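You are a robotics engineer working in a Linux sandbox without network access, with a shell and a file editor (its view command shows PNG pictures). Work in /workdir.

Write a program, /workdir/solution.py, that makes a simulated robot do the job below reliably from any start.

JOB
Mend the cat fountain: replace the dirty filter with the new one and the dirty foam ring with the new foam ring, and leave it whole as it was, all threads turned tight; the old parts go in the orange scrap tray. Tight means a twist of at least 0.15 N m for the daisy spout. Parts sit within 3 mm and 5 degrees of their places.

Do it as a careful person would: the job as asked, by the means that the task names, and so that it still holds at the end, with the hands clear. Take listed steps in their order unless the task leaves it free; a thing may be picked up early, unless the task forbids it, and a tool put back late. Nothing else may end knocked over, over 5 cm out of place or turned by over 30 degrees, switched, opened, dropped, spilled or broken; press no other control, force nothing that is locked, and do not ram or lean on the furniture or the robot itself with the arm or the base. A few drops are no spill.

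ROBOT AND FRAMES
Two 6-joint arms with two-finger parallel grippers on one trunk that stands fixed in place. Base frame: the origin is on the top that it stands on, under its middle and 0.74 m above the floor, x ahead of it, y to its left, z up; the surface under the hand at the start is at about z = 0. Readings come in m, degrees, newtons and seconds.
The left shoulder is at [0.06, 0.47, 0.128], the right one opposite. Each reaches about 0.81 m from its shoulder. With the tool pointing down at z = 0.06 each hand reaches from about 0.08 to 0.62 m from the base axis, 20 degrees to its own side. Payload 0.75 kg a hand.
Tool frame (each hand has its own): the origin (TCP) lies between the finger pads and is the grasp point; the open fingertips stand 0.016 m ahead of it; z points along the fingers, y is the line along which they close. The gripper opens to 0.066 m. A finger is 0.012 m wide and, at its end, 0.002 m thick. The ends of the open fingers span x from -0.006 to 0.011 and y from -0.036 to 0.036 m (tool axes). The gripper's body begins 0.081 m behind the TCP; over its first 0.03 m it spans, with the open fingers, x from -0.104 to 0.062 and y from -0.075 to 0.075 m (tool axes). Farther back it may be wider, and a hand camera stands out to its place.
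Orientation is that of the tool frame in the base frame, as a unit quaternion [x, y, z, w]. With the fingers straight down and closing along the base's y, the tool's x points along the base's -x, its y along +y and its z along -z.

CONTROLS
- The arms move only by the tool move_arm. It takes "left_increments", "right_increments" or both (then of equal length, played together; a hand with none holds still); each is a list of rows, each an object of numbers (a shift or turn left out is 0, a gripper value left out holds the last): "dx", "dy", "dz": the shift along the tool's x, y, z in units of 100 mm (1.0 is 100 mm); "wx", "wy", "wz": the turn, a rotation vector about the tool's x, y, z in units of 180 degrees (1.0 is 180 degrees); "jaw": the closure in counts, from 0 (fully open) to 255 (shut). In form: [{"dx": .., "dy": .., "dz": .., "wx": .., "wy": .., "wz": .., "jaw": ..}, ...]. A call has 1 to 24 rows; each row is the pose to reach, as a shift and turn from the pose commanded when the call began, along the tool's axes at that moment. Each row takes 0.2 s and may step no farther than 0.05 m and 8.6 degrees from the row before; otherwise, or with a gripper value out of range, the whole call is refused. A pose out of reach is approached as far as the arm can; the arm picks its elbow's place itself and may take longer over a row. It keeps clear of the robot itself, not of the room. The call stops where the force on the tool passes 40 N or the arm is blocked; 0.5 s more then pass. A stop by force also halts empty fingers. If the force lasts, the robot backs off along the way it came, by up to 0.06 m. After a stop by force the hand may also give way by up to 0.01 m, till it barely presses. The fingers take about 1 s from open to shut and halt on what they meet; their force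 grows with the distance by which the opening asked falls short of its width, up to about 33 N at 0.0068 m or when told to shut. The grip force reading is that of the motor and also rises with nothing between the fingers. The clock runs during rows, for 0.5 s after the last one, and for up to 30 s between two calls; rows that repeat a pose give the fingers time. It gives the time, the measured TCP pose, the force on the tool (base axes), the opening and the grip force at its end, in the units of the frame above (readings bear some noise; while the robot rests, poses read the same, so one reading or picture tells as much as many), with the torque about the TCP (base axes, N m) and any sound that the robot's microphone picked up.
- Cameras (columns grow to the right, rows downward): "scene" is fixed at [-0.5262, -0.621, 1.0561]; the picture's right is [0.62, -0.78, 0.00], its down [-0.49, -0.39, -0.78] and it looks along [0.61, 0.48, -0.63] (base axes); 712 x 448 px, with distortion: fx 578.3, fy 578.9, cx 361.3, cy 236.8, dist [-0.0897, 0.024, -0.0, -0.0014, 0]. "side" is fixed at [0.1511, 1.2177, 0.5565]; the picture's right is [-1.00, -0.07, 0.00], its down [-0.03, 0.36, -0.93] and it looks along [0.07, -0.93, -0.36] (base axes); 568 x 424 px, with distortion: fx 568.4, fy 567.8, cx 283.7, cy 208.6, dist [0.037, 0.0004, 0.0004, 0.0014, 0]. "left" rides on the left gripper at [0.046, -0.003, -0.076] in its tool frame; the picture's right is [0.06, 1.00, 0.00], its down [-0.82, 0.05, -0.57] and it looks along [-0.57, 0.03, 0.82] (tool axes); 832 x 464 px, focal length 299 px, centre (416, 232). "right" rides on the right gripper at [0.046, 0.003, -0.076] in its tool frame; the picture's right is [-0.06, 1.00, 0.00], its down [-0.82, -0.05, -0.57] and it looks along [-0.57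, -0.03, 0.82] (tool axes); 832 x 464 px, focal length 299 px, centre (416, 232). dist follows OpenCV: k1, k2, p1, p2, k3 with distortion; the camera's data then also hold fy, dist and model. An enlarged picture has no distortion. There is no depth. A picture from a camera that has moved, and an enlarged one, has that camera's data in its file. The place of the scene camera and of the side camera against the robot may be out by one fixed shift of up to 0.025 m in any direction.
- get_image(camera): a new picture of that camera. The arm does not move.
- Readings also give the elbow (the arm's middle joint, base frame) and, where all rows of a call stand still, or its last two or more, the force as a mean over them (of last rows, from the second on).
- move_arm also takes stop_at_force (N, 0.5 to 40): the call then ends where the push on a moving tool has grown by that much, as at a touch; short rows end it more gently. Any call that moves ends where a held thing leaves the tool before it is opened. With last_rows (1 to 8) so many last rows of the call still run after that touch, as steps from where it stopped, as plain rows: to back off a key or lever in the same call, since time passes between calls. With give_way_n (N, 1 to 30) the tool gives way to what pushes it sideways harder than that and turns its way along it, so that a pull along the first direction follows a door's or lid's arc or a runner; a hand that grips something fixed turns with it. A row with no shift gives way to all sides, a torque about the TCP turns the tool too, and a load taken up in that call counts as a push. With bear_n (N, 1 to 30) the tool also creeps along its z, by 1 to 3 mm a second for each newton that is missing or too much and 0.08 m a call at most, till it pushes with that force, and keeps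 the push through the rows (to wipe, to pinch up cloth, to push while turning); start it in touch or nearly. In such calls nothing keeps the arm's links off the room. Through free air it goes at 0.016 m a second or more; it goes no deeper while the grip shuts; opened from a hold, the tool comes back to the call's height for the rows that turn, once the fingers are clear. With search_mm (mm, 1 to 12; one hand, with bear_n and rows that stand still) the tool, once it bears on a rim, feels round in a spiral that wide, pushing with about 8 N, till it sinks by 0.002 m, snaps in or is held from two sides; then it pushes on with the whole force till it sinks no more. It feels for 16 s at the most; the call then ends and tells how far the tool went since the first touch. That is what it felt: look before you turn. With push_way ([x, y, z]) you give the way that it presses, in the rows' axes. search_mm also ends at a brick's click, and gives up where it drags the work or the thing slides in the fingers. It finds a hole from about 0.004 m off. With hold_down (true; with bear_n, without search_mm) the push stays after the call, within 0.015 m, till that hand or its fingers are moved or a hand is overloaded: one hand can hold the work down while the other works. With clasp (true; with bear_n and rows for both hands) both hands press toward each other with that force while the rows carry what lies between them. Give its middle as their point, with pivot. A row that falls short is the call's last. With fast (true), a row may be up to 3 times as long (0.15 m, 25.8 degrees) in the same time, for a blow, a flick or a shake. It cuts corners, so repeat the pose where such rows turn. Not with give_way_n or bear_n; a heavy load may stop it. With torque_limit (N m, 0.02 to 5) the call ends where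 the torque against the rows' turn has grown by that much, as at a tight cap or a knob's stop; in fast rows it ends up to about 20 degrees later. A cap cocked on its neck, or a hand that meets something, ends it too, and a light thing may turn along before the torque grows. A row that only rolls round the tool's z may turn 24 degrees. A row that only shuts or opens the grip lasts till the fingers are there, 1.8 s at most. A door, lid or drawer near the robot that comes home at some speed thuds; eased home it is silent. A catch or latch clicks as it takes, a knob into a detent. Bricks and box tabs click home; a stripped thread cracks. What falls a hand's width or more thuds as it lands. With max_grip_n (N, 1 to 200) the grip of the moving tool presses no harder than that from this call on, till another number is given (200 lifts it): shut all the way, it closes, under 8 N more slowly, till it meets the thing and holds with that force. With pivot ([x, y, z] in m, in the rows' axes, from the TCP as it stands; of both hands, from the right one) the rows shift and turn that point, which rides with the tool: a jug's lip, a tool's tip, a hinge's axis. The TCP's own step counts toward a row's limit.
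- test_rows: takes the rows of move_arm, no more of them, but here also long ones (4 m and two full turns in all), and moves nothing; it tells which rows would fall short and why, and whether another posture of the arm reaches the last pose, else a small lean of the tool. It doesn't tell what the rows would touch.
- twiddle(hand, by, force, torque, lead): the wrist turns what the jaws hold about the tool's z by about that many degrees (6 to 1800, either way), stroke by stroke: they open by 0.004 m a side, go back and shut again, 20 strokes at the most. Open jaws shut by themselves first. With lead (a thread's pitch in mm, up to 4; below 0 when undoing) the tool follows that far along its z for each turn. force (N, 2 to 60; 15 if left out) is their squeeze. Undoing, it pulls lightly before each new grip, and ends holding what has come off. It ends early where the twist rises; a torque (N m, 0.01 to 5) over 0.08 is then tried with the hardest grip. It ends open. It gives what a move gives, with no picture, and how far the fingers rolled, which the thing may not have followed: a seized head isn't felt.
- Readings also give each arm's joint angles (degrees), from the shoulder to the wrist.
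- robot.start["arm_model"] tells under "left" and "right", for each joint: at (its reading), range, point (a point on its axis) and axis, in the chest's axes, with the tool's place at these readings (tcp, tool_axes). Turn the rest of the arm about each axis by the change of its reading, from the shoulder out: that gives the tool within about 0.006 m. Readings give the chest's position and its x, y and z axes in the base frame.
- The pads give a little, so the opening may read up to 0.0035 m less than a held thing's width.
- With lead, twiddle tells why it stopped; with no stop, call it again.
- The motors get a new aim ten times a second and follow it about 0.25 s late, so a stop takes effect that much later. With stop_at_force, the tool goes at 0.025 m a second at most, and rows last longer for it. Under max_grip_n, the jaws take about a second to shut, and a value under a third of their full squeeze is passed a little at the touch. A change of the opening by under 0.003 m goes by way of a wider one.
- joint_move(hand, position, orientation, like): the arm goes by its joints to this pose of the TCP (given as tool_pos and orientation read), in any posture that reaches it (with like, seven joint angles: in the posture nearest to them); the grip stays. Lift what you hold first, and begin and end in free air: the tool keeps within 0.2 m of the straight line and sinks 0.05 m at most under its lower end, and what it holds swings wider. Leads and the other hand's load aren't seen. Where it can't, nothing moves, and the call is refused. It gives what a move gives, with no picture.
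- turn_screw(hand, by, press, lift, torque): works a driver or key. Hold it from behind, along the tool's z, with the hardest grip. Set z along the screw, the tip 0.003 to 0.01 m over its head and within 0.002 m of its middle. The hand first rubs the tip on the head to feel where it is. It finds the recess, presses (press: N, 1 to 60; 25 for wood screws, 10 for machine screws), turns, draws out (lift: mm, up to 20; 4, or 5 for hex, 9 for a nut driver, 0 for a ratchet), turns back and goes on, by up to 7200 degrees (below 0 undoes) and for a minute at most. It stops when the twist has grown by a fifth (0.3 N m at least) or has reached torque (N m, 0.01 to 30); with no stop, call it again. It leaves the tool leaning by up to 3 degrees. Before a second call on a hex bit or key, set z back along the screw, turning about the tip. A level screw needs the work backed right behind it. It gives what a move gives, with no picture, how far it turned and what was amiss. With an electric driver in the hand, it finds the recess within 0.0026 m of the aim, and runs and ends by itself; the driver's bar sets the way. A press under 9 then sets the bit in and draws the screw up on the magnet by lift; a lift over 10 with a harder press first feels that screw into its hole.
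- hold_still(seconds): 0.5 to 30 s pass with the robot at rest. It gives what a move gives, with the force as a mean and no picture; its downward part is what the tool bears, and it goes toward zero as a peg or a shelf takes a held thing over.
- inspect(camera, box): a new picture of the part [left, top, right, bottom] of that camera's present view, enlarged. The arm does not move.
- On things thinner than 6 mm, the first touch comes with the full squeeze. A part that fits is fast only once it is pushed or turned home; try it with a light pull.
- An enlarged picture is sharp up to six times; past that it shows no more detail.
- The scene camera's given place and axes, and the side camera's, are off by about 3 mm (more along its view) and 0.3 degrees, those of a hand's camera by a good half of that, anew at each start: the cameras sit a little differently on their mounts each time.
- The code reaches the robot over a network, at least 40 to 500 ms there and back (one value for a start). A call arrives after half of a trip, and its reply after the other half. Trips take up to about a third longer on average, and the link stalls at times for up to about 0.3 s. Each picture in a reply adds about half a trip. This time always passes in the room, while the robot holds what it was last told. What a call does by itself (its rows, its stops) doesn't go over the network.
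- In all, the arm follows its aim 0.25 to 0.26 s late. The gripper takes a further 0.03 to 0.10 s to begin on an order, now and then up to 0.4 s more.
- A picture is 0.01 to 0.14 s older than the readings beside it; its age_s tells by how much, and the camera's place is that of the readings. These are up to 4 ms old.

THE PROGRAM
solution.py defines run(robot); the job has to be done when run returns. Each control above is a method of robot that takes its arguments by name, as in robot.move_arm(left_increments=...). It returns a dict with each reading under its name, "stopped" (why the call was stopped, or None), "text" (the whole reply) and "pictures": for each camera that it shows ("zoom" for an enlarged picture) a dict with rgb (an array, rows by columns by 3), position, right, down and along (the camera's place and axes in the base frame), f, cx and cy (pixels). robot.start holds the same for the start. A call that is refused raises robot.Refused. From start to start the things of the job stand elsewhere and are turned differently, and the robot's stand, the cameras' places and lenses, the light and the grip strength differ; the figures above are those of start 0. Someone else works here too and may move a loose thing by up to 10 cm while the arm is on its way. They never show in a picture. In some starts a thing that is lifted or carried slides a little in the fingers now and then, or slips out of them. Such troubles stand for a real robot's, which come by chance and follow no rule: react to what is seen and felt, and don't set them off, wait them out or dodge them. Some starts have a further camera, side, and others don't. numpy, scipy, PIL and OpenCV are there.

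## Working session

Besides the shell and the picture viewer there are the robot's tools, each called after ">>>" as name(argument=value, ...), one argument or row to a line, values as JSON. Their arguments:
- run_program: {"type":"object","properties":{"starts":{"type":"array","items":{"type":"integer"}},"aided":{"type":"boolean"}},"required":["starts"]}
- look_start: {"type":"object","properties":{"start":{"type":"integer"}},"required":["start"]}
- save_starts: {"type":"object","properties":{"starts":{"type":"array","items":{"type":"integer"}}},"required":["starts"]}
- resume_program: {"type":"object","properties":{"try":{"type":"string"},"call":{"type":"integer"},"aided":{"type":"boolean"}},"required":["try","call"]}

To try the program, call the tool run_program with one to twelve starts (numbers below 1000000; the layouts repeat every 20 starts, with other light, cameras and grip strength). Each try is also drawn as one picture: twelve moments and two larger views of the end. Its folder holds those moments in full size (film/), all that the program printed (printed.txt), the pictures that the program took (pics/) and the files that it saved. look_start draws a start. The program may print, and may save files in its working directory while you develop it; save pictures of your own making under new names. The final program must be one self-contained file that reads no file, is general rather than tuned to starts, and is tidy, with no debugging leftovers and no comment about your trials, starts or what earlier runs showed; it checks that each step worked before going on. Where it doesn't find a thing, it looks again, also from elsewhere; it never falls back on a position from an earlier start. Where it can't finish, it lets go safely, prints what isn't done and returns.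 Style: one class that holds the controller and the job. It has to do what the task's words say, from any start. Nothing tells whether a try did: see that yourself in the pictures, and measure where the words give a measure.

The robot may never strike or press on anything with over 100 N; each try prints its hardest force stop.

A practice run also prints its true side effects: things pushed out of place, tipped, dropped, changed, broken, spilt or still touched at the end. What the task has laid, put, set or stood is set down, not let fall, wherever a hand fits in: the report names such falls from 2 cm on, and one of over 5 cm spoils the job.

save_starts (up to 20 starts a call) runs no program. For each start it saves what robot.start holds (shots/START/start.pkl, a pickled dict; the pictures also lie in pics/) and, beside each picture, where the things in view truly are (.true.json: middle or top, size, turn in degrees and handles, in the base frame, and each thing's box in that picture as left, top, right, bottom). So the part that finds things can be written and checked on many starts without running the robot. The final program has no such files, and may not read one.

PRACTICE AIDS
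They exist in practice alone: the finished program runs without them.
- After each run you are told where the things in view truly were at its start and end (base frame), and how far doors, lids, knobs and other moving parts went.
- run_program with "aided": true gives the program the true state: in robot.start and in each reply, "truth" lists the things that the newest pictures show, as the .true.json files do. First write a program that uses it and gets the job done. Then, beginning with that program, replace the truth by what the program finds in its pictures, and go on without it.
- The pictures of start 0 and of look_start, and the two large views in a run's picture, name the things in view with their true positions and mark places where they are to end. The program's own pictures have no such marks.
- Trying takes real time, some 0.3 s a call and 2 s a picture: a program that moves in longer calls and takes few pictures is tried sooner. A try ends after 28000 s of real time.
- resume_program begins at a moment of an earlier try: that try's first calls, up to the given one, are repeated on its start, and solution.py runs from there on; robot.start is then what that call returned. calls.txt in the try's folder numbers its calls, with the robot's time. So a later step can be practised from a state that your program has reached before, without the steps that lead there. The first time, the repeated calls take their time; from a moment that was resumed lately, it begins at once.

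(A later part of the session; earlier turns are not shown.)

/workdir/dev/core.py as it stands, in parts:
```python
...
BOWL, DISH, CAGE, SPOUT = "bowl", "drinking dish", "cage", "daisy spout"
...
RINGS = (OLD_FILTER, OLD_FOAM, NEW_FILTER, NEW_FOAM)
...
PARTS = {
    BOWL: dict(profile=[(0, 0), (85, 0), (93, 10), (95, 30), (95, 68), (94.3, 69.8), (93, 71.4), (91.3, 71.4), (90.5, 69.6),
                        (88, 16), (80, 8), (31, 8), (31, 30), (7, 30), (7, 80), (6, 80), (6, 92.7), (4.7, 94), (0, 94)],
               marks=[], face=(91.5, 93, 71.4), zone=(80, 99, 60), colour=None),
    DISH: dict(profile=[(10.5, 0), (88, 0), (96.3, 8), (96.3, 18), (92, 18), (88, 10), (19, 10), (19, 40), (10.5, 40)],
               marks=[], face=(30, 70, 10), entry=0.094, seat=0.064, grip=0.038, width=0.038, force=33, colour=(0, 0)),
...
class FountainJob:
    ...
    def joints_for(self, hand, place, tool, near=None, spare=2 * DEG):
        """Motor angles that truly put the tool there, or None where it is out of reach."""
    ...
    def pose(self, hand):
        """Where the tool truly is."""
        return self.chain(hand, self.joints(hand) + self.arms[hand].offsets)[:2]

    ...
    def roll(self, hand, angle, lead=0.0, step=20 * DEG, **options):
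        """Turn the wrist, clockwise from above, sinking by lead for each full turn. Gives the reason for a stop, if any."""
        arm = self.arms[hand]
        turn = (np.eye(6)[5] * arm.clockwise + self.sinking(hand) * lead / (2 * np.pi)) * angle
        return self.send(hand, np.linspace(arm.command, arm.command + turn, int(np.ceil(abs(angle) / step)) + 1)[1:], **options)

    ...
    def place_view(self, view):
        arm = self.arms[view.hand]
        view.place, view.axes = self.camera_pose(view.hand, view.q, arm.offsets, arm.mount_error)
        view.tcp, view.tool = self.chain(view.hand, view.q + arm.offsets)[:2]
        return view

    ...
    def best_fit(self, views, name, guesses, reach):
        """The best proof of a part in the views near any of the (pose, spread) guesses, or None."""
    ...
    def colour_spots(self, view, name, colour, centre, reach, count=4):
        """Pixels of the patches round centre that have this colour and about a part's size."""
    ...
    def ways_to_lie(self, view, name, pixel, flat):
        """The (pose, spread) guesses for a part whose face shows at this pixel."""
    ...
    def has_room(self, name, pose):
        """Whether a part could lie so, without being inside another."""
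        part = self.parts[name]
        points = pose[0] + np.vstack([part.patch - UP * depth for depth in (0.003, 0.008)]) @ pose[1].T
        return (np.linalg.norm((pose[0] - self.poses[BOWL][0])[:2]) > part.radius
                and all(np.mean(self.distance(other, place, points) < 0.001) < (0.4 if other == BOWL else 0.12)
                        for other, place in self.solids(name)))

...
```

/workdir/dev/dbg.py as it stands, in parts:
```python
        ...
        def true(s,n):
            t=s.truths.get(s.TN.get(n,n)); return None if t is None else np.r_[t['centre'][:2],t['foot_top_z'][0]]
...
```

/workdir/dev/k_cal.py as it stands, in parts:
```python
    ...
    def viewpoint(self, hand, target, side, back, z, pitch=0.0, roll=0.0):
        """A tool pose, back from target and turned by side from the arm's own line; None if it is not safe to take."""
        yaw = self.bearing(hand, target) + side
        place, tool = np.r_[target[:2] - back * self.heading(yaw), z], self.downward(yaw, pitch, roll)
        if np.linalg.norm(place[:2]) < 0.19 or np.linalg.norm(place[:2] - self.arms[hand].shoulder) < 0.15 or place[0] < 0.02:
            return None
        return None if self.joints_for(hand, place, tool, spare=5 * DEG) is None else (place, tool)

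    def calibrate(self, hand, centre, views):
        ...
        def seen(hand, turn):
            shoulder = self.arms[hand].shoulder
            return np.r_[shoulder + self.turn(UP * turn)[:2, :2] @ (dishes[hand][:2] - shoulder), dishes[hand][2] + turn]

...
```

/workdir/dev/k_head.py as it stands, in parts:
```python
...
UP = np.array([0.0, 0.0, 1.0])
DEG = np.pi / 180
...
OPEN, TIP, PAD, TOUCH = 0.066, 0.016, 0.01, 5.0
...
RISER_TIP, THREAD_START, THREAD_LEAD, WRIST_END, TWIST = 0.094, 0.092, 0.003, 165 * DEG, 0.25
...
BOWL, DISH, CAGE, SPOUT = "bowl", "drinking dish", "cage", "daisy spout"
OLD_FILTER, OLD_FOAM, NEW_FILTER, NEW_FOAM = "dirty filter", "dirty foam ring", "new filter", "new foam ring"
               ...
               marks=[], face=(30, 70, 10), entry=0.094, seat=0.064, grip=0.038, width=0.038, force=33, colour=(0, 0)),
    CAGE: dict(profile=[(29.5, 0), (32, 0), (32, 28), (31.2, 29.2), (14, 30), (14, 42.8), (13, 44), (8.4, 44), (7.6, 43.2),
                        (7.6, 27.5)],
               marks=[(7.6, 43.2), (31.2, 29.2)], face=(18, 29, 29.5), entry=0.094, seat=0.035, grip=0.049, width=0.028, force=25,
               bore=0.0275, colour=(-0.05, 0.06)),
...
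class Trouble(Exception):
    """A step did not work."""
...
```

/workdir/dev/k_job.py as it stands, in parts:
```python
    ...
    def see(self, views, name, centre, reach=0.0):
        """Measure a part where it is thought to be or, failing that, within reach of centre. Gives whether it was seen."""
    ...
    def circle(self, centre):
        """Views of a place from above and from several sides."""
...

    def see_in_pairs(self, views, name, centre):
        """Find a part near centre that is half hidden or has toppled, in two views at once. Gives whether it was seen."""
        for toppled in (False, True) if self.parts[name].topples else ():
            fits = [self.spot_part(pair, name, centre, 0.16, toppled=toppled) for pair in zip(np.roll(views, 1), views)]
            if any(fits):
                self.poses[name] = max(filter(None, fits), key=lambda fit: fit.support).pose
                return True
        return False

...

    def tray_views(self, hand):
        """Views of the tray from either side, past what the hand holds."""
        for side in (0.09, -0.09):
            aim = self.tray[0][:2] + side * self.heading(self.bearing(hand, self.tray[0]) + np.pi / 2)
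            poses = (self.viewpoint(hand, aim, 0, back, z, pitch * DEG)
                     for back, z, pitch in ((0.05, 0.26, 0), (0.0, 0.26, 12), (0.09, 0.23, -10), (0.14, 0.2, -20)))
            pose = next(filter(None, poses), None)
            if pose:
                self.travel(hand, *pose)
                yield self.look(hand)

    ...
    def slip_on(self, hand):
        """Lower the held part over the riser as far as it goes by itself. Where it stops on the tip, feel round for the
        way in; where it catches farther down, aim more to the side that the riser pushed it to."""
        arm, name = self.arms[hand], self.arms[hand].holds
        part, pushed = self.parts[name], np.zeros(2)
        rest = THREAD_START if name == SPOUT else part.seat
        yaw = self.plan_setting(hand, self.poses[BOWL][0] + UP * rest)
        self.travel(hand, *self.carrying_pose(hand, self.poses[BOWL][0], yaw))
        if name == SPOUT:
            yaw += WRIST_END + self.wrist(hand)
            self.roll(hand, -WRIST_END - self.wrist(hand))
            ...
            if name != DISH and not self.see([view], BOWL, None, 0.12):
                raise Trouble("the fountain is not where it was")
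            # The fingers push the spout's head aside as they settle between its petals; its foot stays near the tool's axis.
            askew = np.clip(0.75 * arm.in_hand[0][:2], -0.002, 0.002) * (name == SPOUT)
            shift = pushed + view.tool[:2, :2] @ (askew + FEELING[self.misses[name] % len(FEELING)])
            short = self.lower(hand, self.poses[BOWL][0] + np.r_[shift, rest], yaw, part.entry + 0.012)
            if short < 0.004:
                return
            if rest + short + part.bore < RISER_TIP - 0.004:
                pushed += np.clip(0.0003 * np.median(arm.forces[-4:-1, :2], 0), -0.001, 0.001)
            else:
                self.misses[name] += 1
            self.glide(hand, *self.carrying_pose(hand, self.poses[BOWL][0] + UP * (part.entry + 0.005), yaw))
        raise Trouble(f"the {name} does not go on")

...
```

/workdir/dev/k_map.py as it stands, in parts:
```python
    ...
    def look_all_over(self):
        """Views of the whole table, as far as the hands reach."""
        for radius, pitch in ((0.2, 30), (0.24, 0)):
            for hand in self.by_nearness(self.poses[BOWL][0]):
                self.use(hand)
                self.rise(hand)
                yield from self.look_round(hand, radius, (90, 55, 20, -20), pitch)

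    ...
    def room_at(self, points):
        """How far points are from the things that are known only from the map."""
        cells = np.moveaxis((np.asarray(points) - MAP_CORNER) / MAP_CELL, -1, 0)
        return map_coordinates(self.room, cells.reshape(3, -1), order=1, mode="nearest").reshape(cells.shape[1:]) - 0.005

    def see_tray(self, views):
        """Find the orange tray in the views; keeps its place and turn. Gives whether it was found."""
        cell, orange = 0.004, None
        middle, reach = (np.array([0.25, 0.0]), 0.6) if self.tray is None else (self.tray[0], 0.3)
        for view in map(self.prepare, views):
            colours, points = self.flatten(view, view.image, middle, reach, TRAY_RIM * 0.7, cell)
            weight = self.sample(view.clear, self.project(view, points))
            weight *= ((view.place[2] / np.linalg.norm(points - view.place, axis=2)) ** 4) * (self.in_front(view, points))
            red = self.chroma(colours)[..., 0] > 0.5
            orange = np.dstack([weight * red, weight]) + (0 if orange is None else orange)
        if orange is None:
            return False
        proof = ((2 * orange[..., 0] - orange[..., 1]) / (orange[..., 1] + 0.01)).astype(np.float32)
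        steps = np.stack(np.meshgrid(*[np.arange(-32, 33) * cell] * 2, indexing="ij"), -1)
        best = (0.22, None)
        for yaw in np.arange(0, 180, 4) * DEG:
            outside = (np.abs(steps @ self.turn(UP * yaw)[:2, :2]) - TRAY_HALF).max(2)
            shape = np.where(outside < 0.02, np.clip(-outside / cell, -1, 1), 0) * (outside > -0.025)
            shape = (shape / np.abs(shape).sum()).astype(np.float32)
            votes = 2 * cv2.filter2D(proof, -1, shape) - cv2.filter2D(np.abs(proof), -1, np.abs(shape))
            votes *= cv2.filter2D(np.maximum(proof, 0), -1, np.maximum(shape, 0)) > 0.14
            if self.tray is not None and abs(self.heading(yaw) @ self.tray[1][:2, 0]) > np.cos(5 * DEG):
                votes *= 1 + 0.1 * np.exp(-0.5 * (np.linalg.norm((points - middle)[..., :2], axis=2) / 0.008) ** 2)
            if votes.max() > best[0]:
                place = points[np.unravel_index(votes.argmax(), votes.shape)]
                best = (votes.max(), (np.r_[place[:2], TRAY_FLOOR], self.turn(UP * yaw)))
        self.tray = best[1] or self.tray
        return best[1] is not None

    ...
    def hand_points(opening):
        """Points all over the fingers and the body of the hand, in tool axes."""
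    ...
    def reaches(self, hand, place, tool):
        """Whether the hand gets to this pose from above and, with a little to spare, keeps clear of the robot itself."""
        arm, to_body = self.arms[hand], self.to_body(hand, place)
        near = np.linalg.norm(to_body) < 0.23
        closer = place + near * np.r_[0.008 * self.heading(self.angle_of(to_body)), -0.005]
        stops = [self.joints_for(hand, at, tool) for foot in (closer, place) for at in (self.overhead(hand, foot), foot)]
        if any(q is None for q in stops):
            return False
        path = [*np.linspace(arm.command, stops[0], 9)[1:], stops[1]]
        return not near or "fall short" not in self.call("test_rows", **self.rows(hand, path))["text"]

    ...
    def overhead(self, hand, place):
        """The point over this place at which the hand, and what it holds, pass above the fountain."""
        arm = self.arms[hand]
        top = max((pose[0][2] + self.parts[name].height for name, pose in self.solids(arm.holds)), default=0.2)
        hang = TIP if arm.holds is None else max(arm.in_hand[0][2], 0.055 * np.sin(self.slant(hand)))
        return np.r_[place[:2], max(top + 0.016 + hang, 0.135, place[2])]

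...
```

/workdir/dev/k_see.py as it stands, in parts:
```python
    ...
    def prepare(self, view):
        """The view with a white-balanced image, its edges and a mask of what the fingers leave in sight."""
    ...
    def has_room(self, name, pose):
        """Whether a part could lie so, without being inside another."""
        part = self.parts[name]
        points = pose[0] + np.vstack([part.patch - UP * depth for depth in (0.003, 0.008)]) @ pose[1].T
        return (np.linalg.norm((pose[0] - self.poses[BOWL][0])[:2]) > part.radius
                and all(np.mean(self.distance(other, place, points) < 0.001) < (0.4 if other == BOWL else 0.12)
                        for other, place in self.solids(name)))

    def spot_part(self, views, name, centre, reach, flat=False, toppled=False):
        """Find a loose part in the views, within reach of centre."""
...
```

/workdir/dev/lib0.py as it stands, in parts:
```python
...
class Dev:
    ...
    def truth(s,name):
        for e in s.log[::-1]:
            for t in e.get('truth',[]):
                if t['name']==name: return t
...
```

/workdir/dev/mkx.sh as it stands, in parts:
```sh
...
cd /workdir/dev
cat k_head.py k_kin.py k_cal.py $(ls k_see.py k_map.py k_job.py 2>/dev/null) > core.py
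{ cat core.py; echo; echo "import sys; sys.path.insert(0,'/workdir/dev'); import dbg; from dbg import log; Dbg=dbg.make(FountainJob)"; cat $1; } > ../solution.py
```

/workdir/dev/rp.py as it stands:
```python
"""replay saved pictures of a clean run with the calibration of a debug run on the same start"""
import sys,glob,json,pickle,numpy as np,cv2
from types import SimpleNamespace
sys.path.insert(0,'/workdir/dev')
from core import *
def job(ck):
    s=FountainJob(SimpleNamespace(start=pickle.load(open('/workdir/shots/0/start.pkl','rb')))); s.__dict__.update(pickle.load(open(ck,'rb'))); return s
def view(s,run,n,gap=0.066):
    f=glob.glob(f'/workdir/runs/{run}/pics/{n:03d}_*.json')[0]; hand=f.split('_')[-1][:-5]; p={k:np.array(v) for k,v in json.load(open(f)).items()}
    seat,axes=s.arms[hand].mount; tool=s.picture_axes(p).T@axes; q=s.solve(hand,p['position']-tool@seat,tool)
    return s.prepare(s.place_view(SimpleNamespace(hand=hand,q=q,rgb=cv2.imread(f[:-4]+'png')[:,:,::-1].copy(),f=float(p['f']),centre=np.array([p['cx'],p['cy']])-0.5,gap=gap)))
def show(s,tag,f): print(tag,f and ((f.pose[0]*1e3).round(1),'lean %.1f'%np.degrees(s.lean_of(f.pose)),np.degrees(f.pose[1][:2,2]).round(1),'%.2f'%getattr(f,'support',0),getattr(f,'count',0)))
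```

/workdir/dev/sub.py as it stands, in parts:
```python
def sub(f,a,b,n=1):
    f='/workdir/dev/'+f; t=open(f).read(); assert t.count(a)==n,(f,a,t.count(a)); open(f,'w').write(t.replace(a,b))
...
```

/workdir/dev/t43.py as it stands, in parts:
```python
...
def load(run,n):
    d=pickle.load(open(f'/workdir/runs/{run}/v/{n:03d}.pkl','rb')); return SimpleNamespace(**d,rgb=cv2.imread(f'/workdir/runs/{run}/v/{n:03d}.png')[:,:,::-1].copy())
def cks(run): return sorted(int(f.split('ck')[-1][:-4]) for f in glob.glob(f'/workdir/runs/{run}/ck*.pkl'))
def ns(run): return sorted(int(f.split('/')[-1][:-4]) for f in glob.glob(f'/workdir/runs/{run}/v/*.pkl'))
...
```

```bash
cd /workdir && cat > dev/p13.py <<'E'
from sub import sub, between
sub('k_head.py','''    CAGE: dict(profile=[(29.5, 0), (32, 0), (32, 28), (31.2, 29.2), (14, 30), (14, 42.8), (13, 44), (8.4, 44), (7.6, 43.2),
                        (7.6, 27.5)],
               marks=[(7.6, 43.2), (31.2, 29.2)],''','''    CAGE: dict(profile=[(29.5, 0), (31.5, 0), (31.5, 28), (30.7, 29.2), (13.8, 30), (13.8, 42.8), (12.8, 44), (8.3, 44),
                        (7.5, 43.2), (7.5, 27.5)],
               marks=[(7.5, 43.2), (30.7, 29.2)],''')
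sub('k_map.py','''    def see_tray(self, views):''','''    def blocked(self, points):
        """Whether any of these points lies inside something tall on the map, other than the robot itself."""
        return self.room is not None and (self.room_at(points[(points[:, 0] > 0.25) & (points[:, 2] > 0.07)]) < -0.002).any()

    def hand_fits(self, place, tool):
        return not self.blocked(place + self.hand_points(OPEN) @ tool.T)

    def see_tray(self, views):''')
sub('k_map.py','''        """Whether the hand gets to this pose from above and, with a little to spare, keeps clear of the robot itself."""''',
'''        """Whether the hand gets to this pose from above, clear of the room and, with a little to spare, of the robot itself."""''')
sub('k_map.py','''        if any(q is None for q in stops):
''','''        if any(q is None for q in stops) or not all(self.hand_fits(at, tool) for at in (place, self.overhead(hand, place))):
''')
sub('k_cal.py','''        return None if self.joints_for(hand, place, tool, spare=5 * DEG) is None else (place, tool)
''','''        reachable = self.joints_for(hand, place, tool, spare=5 * DEG) is not None
        return (place, tool) if reachable and self.hand_fits(place, tool) else None
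''')
sub('k_see.py','''        """Whether a part could lie so, without being inside another."""''','''        """Whether a part could lie so, without being inside another or under something else."""''')
sub('k_see.py','''        return (np.linalg.norm((pose[0] - self.poses[BOWL][0])[:2]) > part.radius
''','''        return (np.linalg.norm((pose[0] - self.poses[BOWL][0])[:2]) > part.radius
                and not self.blocked(points * [1, 1, 0] + UP * 0.08)
''')
t=open('/workdir/dev/k_job.py').read()
a=t.index('    def see_in_pairs('); b=t.index('    def tray_views(')
t=t[:a]+'''    def see_in_pairs(self, views, name, centre, toppled=False):
        """Find a part near centre that is half hidden, or has toppled, in two views at once. Gives whether it was seen."""
        pairs = zip(np.roll(views, 1), views) if self.parts[name].topples else ()
        fits = [self.spot_part(pair, name, centre, 0.16, toppled=toppled) for pair in pairs]
        if any(fits):
            self.poses[name] = max(filter(None, fits), key=lambda fit: fit.support).pose
        return any(fits)

    def search(self, name):
        """Look for a part where it was last, then in the bowl, then all over the table.
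        A toppled part is more easily mistaken, so it is sought only where no upright one is seen anywhere."""
        circles, overview = [], []
        for centre in [self.poses[known][0] for known in dict.fromkeys((name, BOWL)) if known in self.poses]:
            views = []
            circles.append((views, centre))
            for view in self.circle(centre):
                views.append(view)
                if self.see([view], name, centre, 0.16):
                    return
            if self.see_in_pairs(views, name, centre):
                return
        for view in self.look_all_over():
            overview.append(view)
            if self.see([self.prepare(view)], name, view.place, 0.4):
                return
        if any(self.see_in_pairs(views, name, centre, toppled=True) for views, centre in circles):
            return
        for view in map(self.prepare, overview if self.parts[name].topples else ()):
            found = self.spot_part([view], name, view.place, 0.4, toppled=True)
            if found and found.support > 0.72:
                self.poses[name] = found.pose
                return
        raise Trouble(f"the {name} is nowhere to be seen")

'''+t[b:]
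open('/workdir/dev/k_job.py','w').write(t)
sub('k_job.py','''            if rest + short + part.bore < RISER_TIP - 0.004:
                pushed += np.clip(0.0003 * np.median(arm.forces[-4:-1, :2], 0), -0.001, 0.001)
''','''            sideways = np.median(arm.forces[-4:-1, :2], 0)
            if rest + short + part.bore < RISER_TIP - 0.004 and np.linalg.norm(sideways) > 1.5:
                pushed += np.clip(0.0003 * sideways, -0.001, 0.001)
''')
sub('k_job.py','''        """Lower the held part over the riser as far as it goes by itself. Where it stops on the tip, feel round for the
        way in; where it catches farther down, aim more to the side that the riser pushed it to."""''',
'''        """Lower the held part over the riser as far as it goes by itself. Where it stops short, aim more to the side
        that the riser pushed it to or, if it did not, feel round for the way in."""''')
E
(cd dev && python p13.py) && dev/mkx.sh x13.py && cat > dev/t50.py <<'E'
from t43 import *
# upright search for each new part in every look-all-over or circle view of the failed run
run='049_start450'; s=job(f'/workdir/runs/{run}/ck282.pkl')
print(s.blocked(np.zeros((3,3))))
V=[s.prepare(load(run,n)) for n in ns(run) if 282<n<305]
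print('pairs toppled',s.see_in_pairs(V,NEW_FILTER,s.poses[BOWL][0],True),s.poses.get(NEW_FILTER,[0])[0]); s.poses.pop(NEW_FILTER,0)
print([n for n in ns(run) if n>282 and not s.hand_fits(*(lambda v:(v.tcp,v.tool))(load(run,n)))])
E
cd dev; python t50.py; grep -nE '^(#5[89][0-9]|  ~|  fit)' /tmp/b.txt | sed -n '/#585/,/#595/p' | cut -c1-140
```

```text
False
pairs toppled False 0
[497, 500, 503, 506, 509, 516, 520, 537, 540, 548, 552, 595, 598, 612, 641, 645, 649, 653, 657, 665, 669, 679, 688, 691, 704, 714, 717, 726, 736, 740, 754, 764, 767, 778, 788, 791, 804, 815, 818, 831, 841, 844, 855]
909:#585 look right
910:  fit new filter 1 1 None
911:  fit new filter 1 3 None
912:  ~ see False new filter [549.9 -94.   30.1] lean 85.0 err [ 344.9 -359.    30.1] true tilt 0 yaw -98.0
913:  fit new filter 2 0 None
914:  fit new filter 2 3 None
915:  fit new filter 2 3 None
916:#586 t=1107 mv r24} p [  61.  -172.2  293.1] tilt [ 0.7 -7.7] yaw 86 F [0.1, 12.0, 5.7] Mz 0.01 gap 64.6 0.0 
917:#587 t=1109 mv r2} p [  58.3 -180.5  296.6] tilt [ 1. -8.] yaw -270 F [0.3, 12.3, 5.0] Mz -0.01 gap 64.6 0.1 
918:#588 look right
919:  fit new filter 1 1 None
920:  fit new filter 1 2 None
921:  fit new filter 1 2 None
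922:  fit new filter 1 2 None
923:  fit new filter 1 2 None
924:  ~ see False new filter [549.9 -94.   30.1] lean 85.0 err [ 344.9 -359.    30.1] true tilt 0 yaw -98.0
925:  fit new filter 1 24 ('sup 0.63 n 43 like 1.00', [427.6, -274.7, 27.8], '88.5')
926:  fit new filter 1 24 ('sup 0.56 n 80 like 0.41', [-4.9, -42.9, 28.8], '86.5')
927:  fit new filter 1 24 ('sup 0.64 n 58 like 0.94', [151.0, -159.8, 26.9], '85.0')
928:  fit new filter 1 24 ('sup 0.69 n 58 like 0.93', [104.4, -81.7, 25.5], '78.3')
929:#589 t=1113 mv r8} p [ 205.3 -261.2  297.9] tilt [ -9.1 -13.3] yaw 55 F [5.8, 9.2, 5.1] Mz -0.04 gap 64.6 0.0 
930:#590 look right
931:  fit new filter 1 1 ('sup 0.63 n 77 like 0.75', [553.2, -78.2, 30.8], '77.6')
932:  fit new filter 1 2 None
933:  fit new filter 1 2 None
934:  fit new filter 1 2 None
935:  fit new filter 1 2 None
936:  ~ see True new filter [553.2 -78.2  30.8] lean 77.6 err [ 348.2 -343.2   30.8] true tilt 0 yaw -98.0
937:#591 t=1118 mv r16} p [ 545.8 -102.9  130.8] tilt [16.7  9.8] yaw 30 F [-16.8, -13.6, -3.2] Mz 0.0 gap 64.6 0.0 
939:#592 t=1120 mv r1} p [ 546.  -102.5  130.7] tilt [16.2  9.5] yaw 30 F [-17.8, -15.0, -4.5] Mz 0.03 gap 64.6 0.1 
940:#593 t=1122 mv r5} p [ 555.2 -113.1  134.1] tilt [18.1  6.2] yaw 19 F [-19.1, -14.7, -3.1] Mz 0.12 gap 64.7 0.8 
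941:#595 look right
```

```bash
cd /workdir && cat > dev/t51.py <<'E'
from t43 import *
import collections,time
TN={BOWL:'cat fountain',CAGE:'filter cage'}
tot=collections.Counter(); t0=time.time()
runs=[d.split('/')[-1] for d in sorted(glob.glob('/workdir/runs/04[569]_start*'))][int(sys.argv[1])::2]
for run in runs:
    C=cks(run); s=job(f'/workdir/runs/{run}/ck{C[6]}.pkl')
    for n in [n for n in ns(run) if n>C[3]][::5]+ns(run)[:8:2]:
        v=s.place_view(load(run,n))
        if v.gap<0.06 and v.tcp[2]<0.2: continue
        v=s.prepare(v); true={}
        for name in PARTS:
            t=v.truth.get(TN.get(name,name))
            if t: true[name]=np.r_[t['centre'][:2],t['foot_top_z'][0]]
        s.poses={k:(p,np.eye(3)) for k,p in true.items()}
        for name in (*RINGS,SPOUT,CAGE):
            if name not in true: continue
            tot[name]+=1
            for px in s.colour_spots(v,name,s.parts[name].colour,v.place,0.4):
                f=s.best_fit([v],name,s.ways_to_lie(v,name,px,False),0.016)
                if f and f.support>0.65 and f.count>=40 and s.has_room(name,f.pose) and np.linalg.norm((f.pose[0]-true[name])[:2])>0.04:
                    print(run,n,name,(f.pose[0]*1e3).round(),'true',true[name]*1e3,'%.2f %d like %.2f'%(f.support,f.count,f.likeness),'gap %.0f'%(v.gap*1e3),flush=True)
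    if time.time()-t0>480: break
print(tot)
E
cd dev; (python t51.py 0 > /tmp/o0.txt & python t51.py 1 > /tmp/o1.txt; wait); cat /tmp/o0.txt /tmp/o1.txt | cut -c1-160 | tail -60
```

```text
045_start412 8 daisy spout [330. 197.  32.] true [309. 245.  82.] 0.83 40 like 0.90 gap 66
045_start417 282 cage [214. 212.  16.] true [136. 242.   0.] 0.87 85 like 0.78 gap 66
045_start417 8 daisy spout [305. 104.  51.] true [290. 150.  82.] 0.77 47 like 0.83 gap 66
045_start426 374 new filter [184. -13.  51.] true [156. 236.   0.] 0.70 96 like 0.59 gap 50
045_start426 15 daisy spout [216.  74.  52.] true [195.  25.  82.] 0.84 45 like 0.67 gap 66
045_start435 681 new foam ring [235. 162.  40.] true [274. 141.  30.] 0.94 47 like 0.73 gap 66
045_start435 4 daisy spout [321. 111.  30.] true [273. 137.  82.] 0.77 46 like 0.92 gap 66
046_start428 4 daisy spout [210.  41.  33.] true [186.  92.  82.] 0.84 42 like 0.84 gap 66
046_start441 5 daisy spout [286.  67.  32.] true [243. 106.  82.] 0.83 43 like 0.86 gap 66
046_start468 336 dirty filter [183.  47.  62.] true [ 282. -108.    4.] 0.66 59 like 0.31 gap 66
046_start468 5 daisy spout [211.  39.  33.] true [186.  92.  82.] 0.87 44 like 0.88 gap 66
049_start446 6 daisy spout [217. -17.  52.] true [195.  25.  82.] 0.85 46 like 0.84 gap 66
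049_start446 15 daisy spout [211.  65.  50.] true [195.  25.  82.] 0.84 47 like 0.86 gap 66
049_start451 6 daisy spout [294.  24.  52.] true [252.  61.  82.] 0.82 46 like 0.94 gap 66
Counter({'daisy spout': 225, 'new filter': 213, 'new foam ring': 201, 'dirty filter': 153, 'dirty foam ring': 153, 'cage': 153})
045_start415 4 daisy spout [332. 107.  32.] true [273. 137.  82.] 0.78 47 like 0.91 gap 66
045_start415 8 daisy spout [286.  91.  51.] true [273. 137.  82.] 0.75 44 like 0.84 gap 66
045_start422 13 daisy spout [ 305. -102.   31.] true [ 257. -133.   82.] 0.76 47 like 0.34 gap 66
045_start422 17 daisy spout [269. -81.  51.] true [ 257. -133.   82.] 0.70 45 like 0.79 gap 66
045_start428 4 daisy spout [210.  40.  33.] true [186.  92.  82.] 0.83 43 like 0.85 gap 66
045_start442 13 daisy spout [ 306. -104.   31.] true [ 257. -133.   82.] 0.77 46 like 0.28 gap 66
046_start448 730 cage [263. 179.  63.] true [203. 271.   0.] 0.67 60 like 0.59 gap 64
046_start448 4 daisy spout [211.  41.  33.] true [186.  92.  82.] 0.85 42 like 0.85 gap 66
046_start452 8 daisy spout [330. 194.  33.] true [309. 245.  82.] 0.87 42 like 0.85 gap 66
046_start457 279 cage [210. 211.  18.] true [116. 109.   0.] 0.89 94 like 0.81 gap 66
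046_start457 553 cage [202. 184.   7.] true [116. 109.   0.] 0.84 52 like 0.73 gap 66
046_start457 5 daisy spout [355. 123.  32.] true [290. 150.  82.] 0.74 47 like 0.92 gap 66
046_start477 283 cage [210. 210.  14.] true [107.  71.   0.] 0.95 79 like 0.66 gap 66
046_start477 573 cage [210. 193.  32.] true [107.  71.   0.] 0.82 70 like 0.69 gap 66
046_start477 573 cage [202. 189.  20.] true [107.  71.   0.] 0.85 54 like 0.62 gap 66
046_start477 4 daisy spout [352. 120.  32.] true [290. 150.  82.] 0.76 45 like 0.92 gap 66
049_start443 5 daisy spout [268.  48.  32.] true [238.  94.  82.] 0.87 40 like 0.88 gap 66
049_start447 4 daisy spout [229.  58.  33.] true [198. 106.  82.] 0.85 42 like 0.84 gap 66
Counter({'daisy spout': 252, 'new filter': 240, 'new foam ring': 224, 'dirty filter': 180, 'dirty foam ring': 180, 'cage': 180})
```

```bash
cd /workdir; ls; cat dev/mkx.sh dev/mkfinal.sh; wc -l solution.py; cat resume.txt 2>/dev/null
```

```text
dev
my
pics
runs
shots
solution.py
start0
#!/bin/bash
# build an experiment: core parts + debugging wrapper + script
cd /workdir/dev
cat k_head.py k_kin.py k_cal.py $(ls k_see.py k_map.py k_job.py 2>/dev/null) > core.py
{ cat core.py; echo; echo "import sys; sys.path.insert(0,'/workdir/dev'); import dbg; from dbg import log; Dbg=dbg.make(FountainJob)"; cat $1; } > ../solution.py
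#!/bin/bash
cd /workdir/dev; cat k_head.py k_kin.py k_cal.py k_see.py k_map.py k_job.py k_end.py > ../solution.py
1848 solution.py
```

>>> run_program(
  starts=[450,490,489,493,499,482,484,488,497,485,491,487],
  aided=true,
)

```text
start 450: the program ran to its end; ended at 1431 s after 781 calls; force stops 0; side effects: none; picture: runs/050_start450/film.png
truly, at the start (base frame, m): cat fountain middle [0.328, -0.033, 0.047], turned -101.0 degrees; new foam ring middle [0.192, 0.166, 0.009], turned -98.0 degrees; new filter middle [0.205, 0.265, 0.007], turned -98.0 degrees; drinking dish middle [0.328, -0.033, 0.084], turned -101.0 degrees; daisy spout middle [0.328, -0.033, 0.111], turned -101.0 degrees; orange scrap tray top [0.26, -0.26, 0.004], turned -90.0 degrees; orange scrap tray middle [0.26, -0.26, 0.013], turned -90.0 degrees; leaflet middle [0.593, 0.085, 0.133], turned -93.0 degrees; watering can middle [0.64, -0.46, 0.106], turned -90.0 degrees
truly, at the end (base frame, m): cat fountain middle [0.324, -0.048, 0.047], turned -106.0 degrees; new foam ring middle [0.324, -0.049, 0.039], turned -84.0 degrees; new filter middle [0.323, -0.048, 0.055], turned -64.0 degrees; filter cage middle [0.323, -0.048, 0.057], turned -105.0 degrees; drinking dish middle [0.323, -0.049, 0.084], turned -106.0 degrees; daisy spout middle [0.324, -0.048, 0.111], turned 115.0 degrees; dirty filter middle [0.262, -0.225, 0.011], turned -72.0 degrees; dirty foam ring middle [0.259, -0.293, 0.013], turned -68.0 degrees; orange scrap tray top [0.26, -0.26, 0.004], turned -90.0 degrees; orange scrap tray middle [0.26, -0.26, 0.013], turned -90.0 degrees; watering can middle [0.64, -0.46, 0.106], turned -90.0 degrees; small scrubbing brush middle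 [0.629, 0.503, 0.042], turned -75.0 degrees

start 490: the program ran to its end; ended at 1145 s after 799 calls; force stops 0; side effects: none; picture: runs/050_start490/film.png
truly, at the start (base frame, m): cat fountain middle [0.328, -0.033, 0.047], turned -101.0 degrees; new foam ring middle [0.192, 0.166, 0.009], turned -98.0 degrees; new filter middle [0.205, 0.265, 0.007], turned -98.0 degrees; drinking dish middle [0.328, -0.033, 0.084], turned -101.0 degrees; daisy spout middle [0.328, -0.033, 0.111], turned -101.0 degrees; orange scrap tray top [0.26, -0.26, 0.004], turned -90.0 degrees; orange scrap tray middle [0.26, -0.26, 0.013], turned -90.0 degrees; leaflet middle [0.593, 0.085, 0.133], turned -93.0 degrees
truly, at the end (base frame, m): cat fountain middle [0.326, -0.042, 0.047], turned -99.0 degrees; new foam ring middle [0.325, -0.043, 0.039], turned -98.0 degrees; new filter middle [0.325, -0.042, 0.055], turned -109.0 degrees; filter cage middle [0.325, -0.042, 0.057], turned -106.0 degrees; drinking dish middle [0.326, -0.042, 0.084], turned -100.0 degrees; daisy spout middle [0.326, -0.042, 0.111], turned 109.0 degrees; dirty filter middle [0.265, -0.225, 0.011], turned 151.0 degrees; dirty foam ring middle [0.264, -0.293, 0.013], turned -100.0 degrees; orange scrap tray top [0.26, -0.26, 0.004], turned -90.0 degrees; orange scrap tray middle [0.26, -0.26, 0.013], turned -90.0 degrees; watering can middle [0.64, -0.46, 0.106], turned -90.0 degrees; small scrubbing brush middle [0.629, 0.503, 0.042], turned -75.0 degrees

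start 489: the program ran to its end; ended at 1190 s after 901 calls; force stops 0; side effects: none; picture: runs/050_start489/film.png
truly, at the start (base frame, m): cat fountain middle [0.147, 0.183, 0.047], turned -67.0 degrees; drinking dish middle [0.147, 0.183, 0.084], turned -67.0 degrees; daisy spout middle [0.147, 0.183, 0.111], turned -67.0 degrees; orange scrap tray top [0.196, -0.126, 0.004], turned -156.0 degrees; watering can middle [0.49, -0.51, 0.106], turned -90.0 degrees; small scrubbing brush middle [0.479, 0.453, 0.042], turned -75.0 degrees; leaflet middle [0.451, -0.025, 0.133], turned -98.0 degrees; orange scrap tray middle [0.196, -0.126, 0.013], turned -156.0 degrees
truly, at the end (base frame, m): cat fountain middle [0.148, 0.183, 0.047], turned -68.0 degrees; drinking dish middle [0.148, 0.182, 0.084], turned -68.0 degrees; daisy spout middle [0.148, 0.183, 0.111], turned 139.0 degrees; dirty filter middle [0.226, -0.109, 0.011], turned -17.0 degrees; dirty foam ring middle [0.161, -0.134, 0.013], turned -98.0 degrees; orange scrap tray top [0.197, -0.123, 0.004], turned -156.0 degrees; watering can middle [0.49, -0.51, 0.106], turned -90.0 degrees; small scrubbing brush middle [0.479, 0.453, 0.042], turned -75.0 degrees; orange scrap tray middle [0.197, -0.123, 0.013], turned -156.0 degrees
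Trying again: the daisy spout does not go on.

start 493: the program ran to its end; ended at 1263 s after 823 calls; force stops 0; side effects: none; picture: runs/050_start493/film.png
truly, at the start (base frame, m): cat fountain middle [0.084, 0.247, 0.047], turned -83.0 degrees; new foam ring middle [0.282, 0.007, 0.009], turned -7.0 degrees; drinking dish middle [0.084, 0.247, 0.084], turned -83.0 degrees; daisy spout middle [0.084, 0.247, 0.111], turned -83.0 degrees; orange scrap tray top [0.228, -0.109, 0.004], turned -117.0 degrees; watering can middle [0.54, -0.51, 0.106], turned -90.0 degrees; small scrubbing brush middle [0.529, 0.453, 0.042], turned -75.0 degrees; orange scrap tray middle [0.228, -0.109, 0.013], turned -117.0 degrees
truly, at the end (base frame, m): cat fountain middle [0.084, 0.247, 0.047], turned -83.0 degrees; new foam ring middle [0.083, 0.246, 0.039], turned 54.0 degrees; drinking dish middle [0.084, 0.246, 0.084], turned -82.0 degrees; daisy spout middle [0.084, 0.247, 0.111], turned 131.0 degrees; dirty filter middle [0.244, -0.082, 0.011], turned -63.0 degrees; dirty foam ring middle [0.213, -0.143, 0.013], turned 147.0 degrees; orange scrap tray top [0.228, -0.11, 0.004], turned -117.0 degrees; watering can middle [0.54, -0.51, 0.106], turned -90.0 degrees; small scrubbing brush middle [0.529, 0.453, 0.042], turned -75.0 degrees

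start 499: the program ran to its end; ended at 1054 s after 800 calls; force stops 0; side effects: none; picture: runs/050_start499/film.png
truly, at the start (base frame, m): cat fountain middle [0.197, -0.046, 0.047], turned -110.0 degrees; new foam ring middle [0.298, 0.17, 0.009], turned -101.0 degrees; new filter middle [0.318, 0.268, 0.007], turned -101.0 degrees; drinking dish middle [0.197, -0.046, 0.084], turned -110.0 degrees; daisy spout middle [0.197, -0.046, 0.111], turned -110.0 degrees; orange scrap tray top [0.26, -0.31, 0.004], turned -90.0 degrees; leaflet middle [0.525, 0.069, 0.133], turned -78.0 degrees; orange scrap tray middle [0.26, -0.31, 0.013], turned -90.0 degrees
truly, at the end (base frame, m): cat fountain middle [0.196, -0.046, 0.047], turned -111.0 degrees; new foam ring middle [0.197, -0.046, 0.039], turned -53.0 degrees; new filter middle [0.197, -0.046, 0.055], turned -23.0 degrees; filter cage middle [0.196, -0.047, 0.057], turned -111.0 degrees; drinking dish middle [0.197, -0.046, 0.084], turned -111.0 degrees; daisy spout middle [0.196, -0.046, 0.111], turned 92.0 degrees; dirty filter middle [0.262, -0.278, 0.011], turned -90.0 degrees; dirty foam ring middle [0.263, -0.346, 0.013], turned -90.0 degrees; orange scrap tray top [0.26, -0.31, 0.004], turned -90.0 degrees; orange scrap tray middle [0.26, -0.31, 0.013], turned -90.0 degrees; watering can middle [0.64, -0.51, 0.106], turned -90.0 degrees; small scrubbing brush middle [0.629, 0.453, 0.042], turned -75.0 degrees

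start 482: the program ran to its end; ended at 1154 s after 754 calls; force stops 0; side effects: none; picture: runs/050_start482/film.png
truly, at the start (base frame, m): cat fountain middle [0.257, -0.133, 0.047], turned 51.0 degrees; new foam ring middle [0.139, -0.084, 0.009], turned 96.0 degrees; new filter middle [0.146, -0.185, 0.007], turned 96.0 degrees; drinking dish middle [0.257, -0.133, 0.084], turned 51.0 degrees; daisy spout middle [0.257, -0.133, 0.111], turned 51.0 degrees; orange scrap tray top [0.119, 0.163, 0.004], turned -160.0 degrees
truly, at the end (base frame, m): cat fountain middle [0.256, -0.126, 0.047], turned 50.0 degrees; new foam ring middle [0.256, -0.126, 0.039], turned -179.0 degrees; new filter middle [0.256, -0.126, 0.055], turned 123.0 degrees; filter cage middle [0.255, -0.126, 0.057], turned 50.0 degrees; drinking dish middle [0.256, -0.126, 0.084], turned 49.0 degrees; daisy spout middle [0.256, -0.126, 0.111], turned -105.0 degrees; dirty filter middle [0.151, 0.177, 0.011], turned 95.0 degrees; dirty foam ring middle [0.089, 0.154, 0.013], turned 45.0 degrees; orange scrap tray top [0.123, 0.168, 0.004], turned -160.0 degrees; orange scrap tray middle [0.123, 0.168, 0.013], turned -160.0 degrees

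start 484: the program ran to its end; ended at 1299 s after 802 calls; force stops 0; side effects: none; picture: runs/050_start484/film.png
truly, at the start (base frame, m): cat fountain middle [0.279, 0.091, 0.047], turned -132.0 degrees; new foam ring middle [0.138, 0.267, 0.009], turned 177.0 degrees; new filter middle [0.231, 0.272, 0.007], turned -105.0 degrees; drinking dish middle [0.279, 0.091, 0.084], turned -132.0 degrees; daisy spout middle [0.279, 0.091, 0.111], turned -132.0 degrees; orange scrap tray top [0.21, -0.26, 0.004], turned -90.0 degrees; leaflet middle [0.561, 0.075, 0.133], turned -85.0 degrees; orange scrap tray middle [0.21, -0.26, 0.013], turned -90.0 degrees; small scrubbing brush middle [0.579, 0.503, 0.042], turned -75.0 degrees
truly, at the end (base frame, m): cat fountain middle [0.271, 0.095, 0.047], turned -133.0 degrees; new foam ring middle [0.27, 0.095, 0.039], turned 162.0 degrees; new filter middle [0.27, 0.095, 0.055], turned -149.0 degrees; drinking dish middle [0.271, 0.095, 0.084], turned -138.0 degrees; daisy spout middle [0.271, 0.095, 0.111], turned 99.0 degrees; dirty filter middle [0.218, -0.228, 0.011], turned -106.0 degrees; dirty foam ring middle [0.215, -0.294, 0.013], turned 72.0 degrees; orange scrap tray top [0.21, -0.26, 0.004], turned -90.0 degrees; orange scrap tray middle [0.21, -0.26, 0.013], turned -90.0 degrees; watering can middle [0.59, -0.46, 0.106], turned -90.0 degrees; small scrubbing brush middle [0.579, 0.503, 0.042], turned -75.0 degrees

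start 488: the program ran to its end; ended at 1461 s after 1080 calls; force stops 0; side effects: none; picture: runs/050_start488/film.png
truly, at the start (base frame, m): cat fountain middle [0.186, 0.092, 0.047], turned -65.0 degrees; new foam ring middle [0.097, 0.083, 0.017], turned -101.0 degrees; new filter middle [0.092, 0.184, 0.007], turned -88.0 degrees; drinking dish middle [0.186, 0.092, 0.084], turned -65.0 degrees; daisy spout middle [0.186, 0.092, 0.111], turned -65.0 degrees; orange scrap tray top [0.31, -0.116, 0.004], turned -178.0 degrees; watering can middle [0.59, -0.56, 0.106], turned -90.0 degrees; leaflet middle [0.573, -0.157, 0.133], turned -93.0 degrees; orange scrap tray middle [0.31, -0.116, 0.013], turned -178.0 degrees; small scrubbing brush middle [0.579, 0.403, 0.042], turned -75.0 degrees
truly, at the end (base frame, m): cat fountain middle [0.192, 0.071, 0.047], turned -55.0 degrees; new foam ring middle [0.192, 0.071, 0.039], turned 7.0 degrees; new filter middle [0.192, 0.071, 0.055], turned -134.0 degrees; drinking dish middle [0.192, 0.071, 0.084], turned -62.0 degrees; daisy spout middle [0.192, 0.071, 0.111], turned 148.0 degrees; dirty filter middle [0.28, -0.116, 0.011], turned -137.0 degrees; dirty foam ring middle [0.346, -0.12, 0.013], turned -137.0 degrees; orange scrap tray top [0.311, -0.12, 0.004], turned -178.0 degrees; watering can middle [0.59, -0.56, 0.106], turned -90.0 degrees; small scrubbing brush middle [0.579, 0.403, 0.042], turned -75.0 degrees; orange scrap tray middle [0.311, -0.12, 0.013], turned -178.0 degrees
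Trying again: the left hand met something (stopped in row 1 (left hand): the held thing left the tool; the commanded pose is now the measured one).

start 497: the program ran to its end; ended at 1327 s after 966 calls; force stops 0; side effects: none; picture: runs/050_start497/film.png
truly, at the start (base frame, m): cat fountain middle [0.29, 0.15, 0.047], turned -26.0 degrees; new filter middle [0.223, 0.208, 0.015], turned -87.0 degrees; drinking dish middle [0.29, 0.15, 0.084], turned -26.0 degrees; daisy spout middle [0.29, 0.15, 0.111], turned -26.0 degrees; orange scrap tray top [0.26, -0.26, 0.004], turned -90.0 degrees; orange scrap tray middle [0.26, -0.26, 0.013], turned -90.0 degrees; leaflet middle [0.612, 0.037, 0.133], turned -89.0 degrees
truly, at the end (base frame, m): cat fountain middle [0.288, 0.158, 0.047], turned -22.0 degrees; new filter middle [0.287, 0.157, 0.055], turned -39.0 degrees; drinking dish middle [0.288, 0.157, 0.084], turned -23.0 degrees; daisy spout middle [0.288, 0.158, 0.111], turned -158.0 degrees; dirty filter middle [0.267, -0.224, 0.011], turned 19.0 degrees; dirty foam ring middle [0.26, -0.29, 0.013], turned -13.0 degrees; orange scrap tray top [0.262, -0.258, 0.004], turned -90.0 degrees; orange scrap tray middle [0.262, -0.258, 0.013], turned -90.0 degrees; watering can middle [0.64, -0.46, 0.106], turned -90.0 degrees; small scrubbing brush middle [0.629, 0.503, 0.042], turned -75.0 degrees

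start 485: the program ran to its end; ended at 1165 s after 863 calls; force stops 0; side effects: none; picture: runs/050_start485/film.png
truly, at the start (base frame, m): cat fountain middle [0.288, 0.165, 0.047], turned -103.0 degrees; new filter middle [0.219, 0.271, 0.007], turned -86.0 degrees; drinking dish middle [0.288, 0.165, 0.084], turned -103.0 degrees; daisy spout middle [0.288, 0.165, 0.111], turned -103.0 degrees; orange scrap tray top [0.21, -0.26, 0.004], turned -90.0 degrees; watering can middle [0.59, -0.46, 0.106], turned -90.0 degrees; small scrubbing brush middle [0.579, 0.503, 0.042], turned -75.0 degrees; orange scrap tray middle [0.21, -0.26, 0.013], turned -90.0 degrees; leaflet middle [0.549, 0.034, 0.133], turned -89.0 degrees
truly, at the end (base frame, m): cat fountain middle [0.295, 0.163, 0.047], turned -106.0 degrees; new filter middle [0.296, 0.163, 0.055], turned -90.0 degrees; drinking dish middle [0.296, 0.163, 0.084], turned -105.0 degrees; daisy spout middle [0.295, 0.163, 0.111], turned 114.0 degrees; dirty filter middle [0.216, -0.229, 0.011], turned 109.0 degrees; dirty foam ring middle [0.211, -0.296, 0.013], turned -132.0 degrees; orange scrap tray top [0.209, -0.261, 0.004], turned -90.0 degrees; orange scrap tray middle [0.209, -0.261, 0.013], turned -90.0 degrees; watering can middle [0.59, -0.46, 0.106], turned -90.0 degrees; small scrubbing brush middle [0.579, 0.503, 0.042], turned -75.0 degrees

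start 491: the program ran to its end; ended at 1236 s after 748 calls; force stops 0; side effects: none; picture: runs/050_start491/film.png
truly, at the start (base frame, m): cat fountain middle [0.252, 0.061, 0.047], turned -104.0 degrees; new foam ring middle [0.103, 0.21, 0.009], turned -71.0 degrees; new filter middle [0.171, 0.244, 0.007], turned -86.0 degrees; drinking dish middle [0.252, 0.061, 0.084], turned -104.0 degrees; daisy spout middle [0.252, 0.061, 0.111], turned -104.0 degrees; orange scrap tray top [0.16, -0.26, 0.004], turned -90.0 degrees; leaflet middle [0.507, -0.021, 0.133], turned -83.0 degrees; orange scrap tray middle [0.16, -0.26, 0.013], turned -90.0 degrees
truly, at the end (base frame, m): cat fountain middle [0.25, 0.061, 0.047], turned -103.0 degrees; new foam ring middle [0.25, 0.06, 0.039], turned -102.0 degrees; new filter middle [0.25, 0.061, 0.055], turned -55.0 degrees; drinking dish middle [0.251, 0.06, 0.084], turned -104.0 degrees; daisy spout middle [0.25, 0.061, 0.111], turned 107.0 degrees; dirty filter middle [0.165, -0.223, 0.011], turned -53.0 degrees; dirty foam ring middle [0.162, -0.29, 0.013], turned -52.0 degrees; orange scrap tray top [0.16, -0.26, 0.004], turned -90.0 degrees; watering can middle [0.54, -0.46, 0.106], turned -90.0 degrees; orange scrap tray middle [0.16, -0.26, 0.013], turned -90.0 degrees; small scrubbing brush middle [0.529, 0.503, 0.042], turned -75.0 degrees

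start 487: the program ran to its end; ended at 1111 s after 902 calls; force stops 0; side effects: none; picture: runs/050_start487/film.png
truly, at the start (base frame, m): cat fountain middle [0.198, 0.106, 0.047], turned -129.0 degrees; new foam ring middle [0.233, 0.244, 0.009], turned -89.0 degrees; new filter middle [0.231, 0.344, 0.007], turned -89.0 degrees; drinking dish middle [0.198, 0.106, 0.084], turned -129.0 degrees; daisy spout middle [0.198, 0.106, 0.111], turned -129.0 degrees; orange scrap tray top [0.21, -0.21, 0.004], turned -90.0 degrees; watering can middle [0.59, -0.41, 0.106], turned -90.0 degrees; leaflet middle [0.466, 0.162, 0.133], turned -86.0 degrees; orange scrap tray middle [0.21, -0.21, 0.013], turned -90.0 degrees
truly, at the end (base frame, m): cat fountain middle [0.199, 0.114, 0.047], turned -127.0 degrees; new foam ring middle [0.2, 0.114, 0.039], turned -50.0 degrees; new filter middle [0.2, 0.114, 0.055], turned -53.0 degrees; drinking dish middle [0.2, 0.114, 0.084], turned -127.0 degrees; daisy spout middle [0.199, 0.114, 0.111], turned 83.0 degrees; dirty filter middle [0.213, -0.178, 0.011], turned -67.0 degrees; dirty foam ring middle [0.208, -0.246, 0.013], turned -116.0 degrees; orange scrap tray top [0.208, -0.211, 0.004], turned -90.0 degrees; watering can middle [0.59, -0.41, 0.106], turned -90.0 degrees; orange scrap tray middle [0.208, -0.211, 0.013], turned -90.0 degrees; small scrubbing brush middle [0.579, 0.553, 0.042], turned -75.0 degrees; leaflet middle [0.466, 0.162, 0.133], turned -86.0 degrees
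Trying again: the daisy spout does not go on.
```

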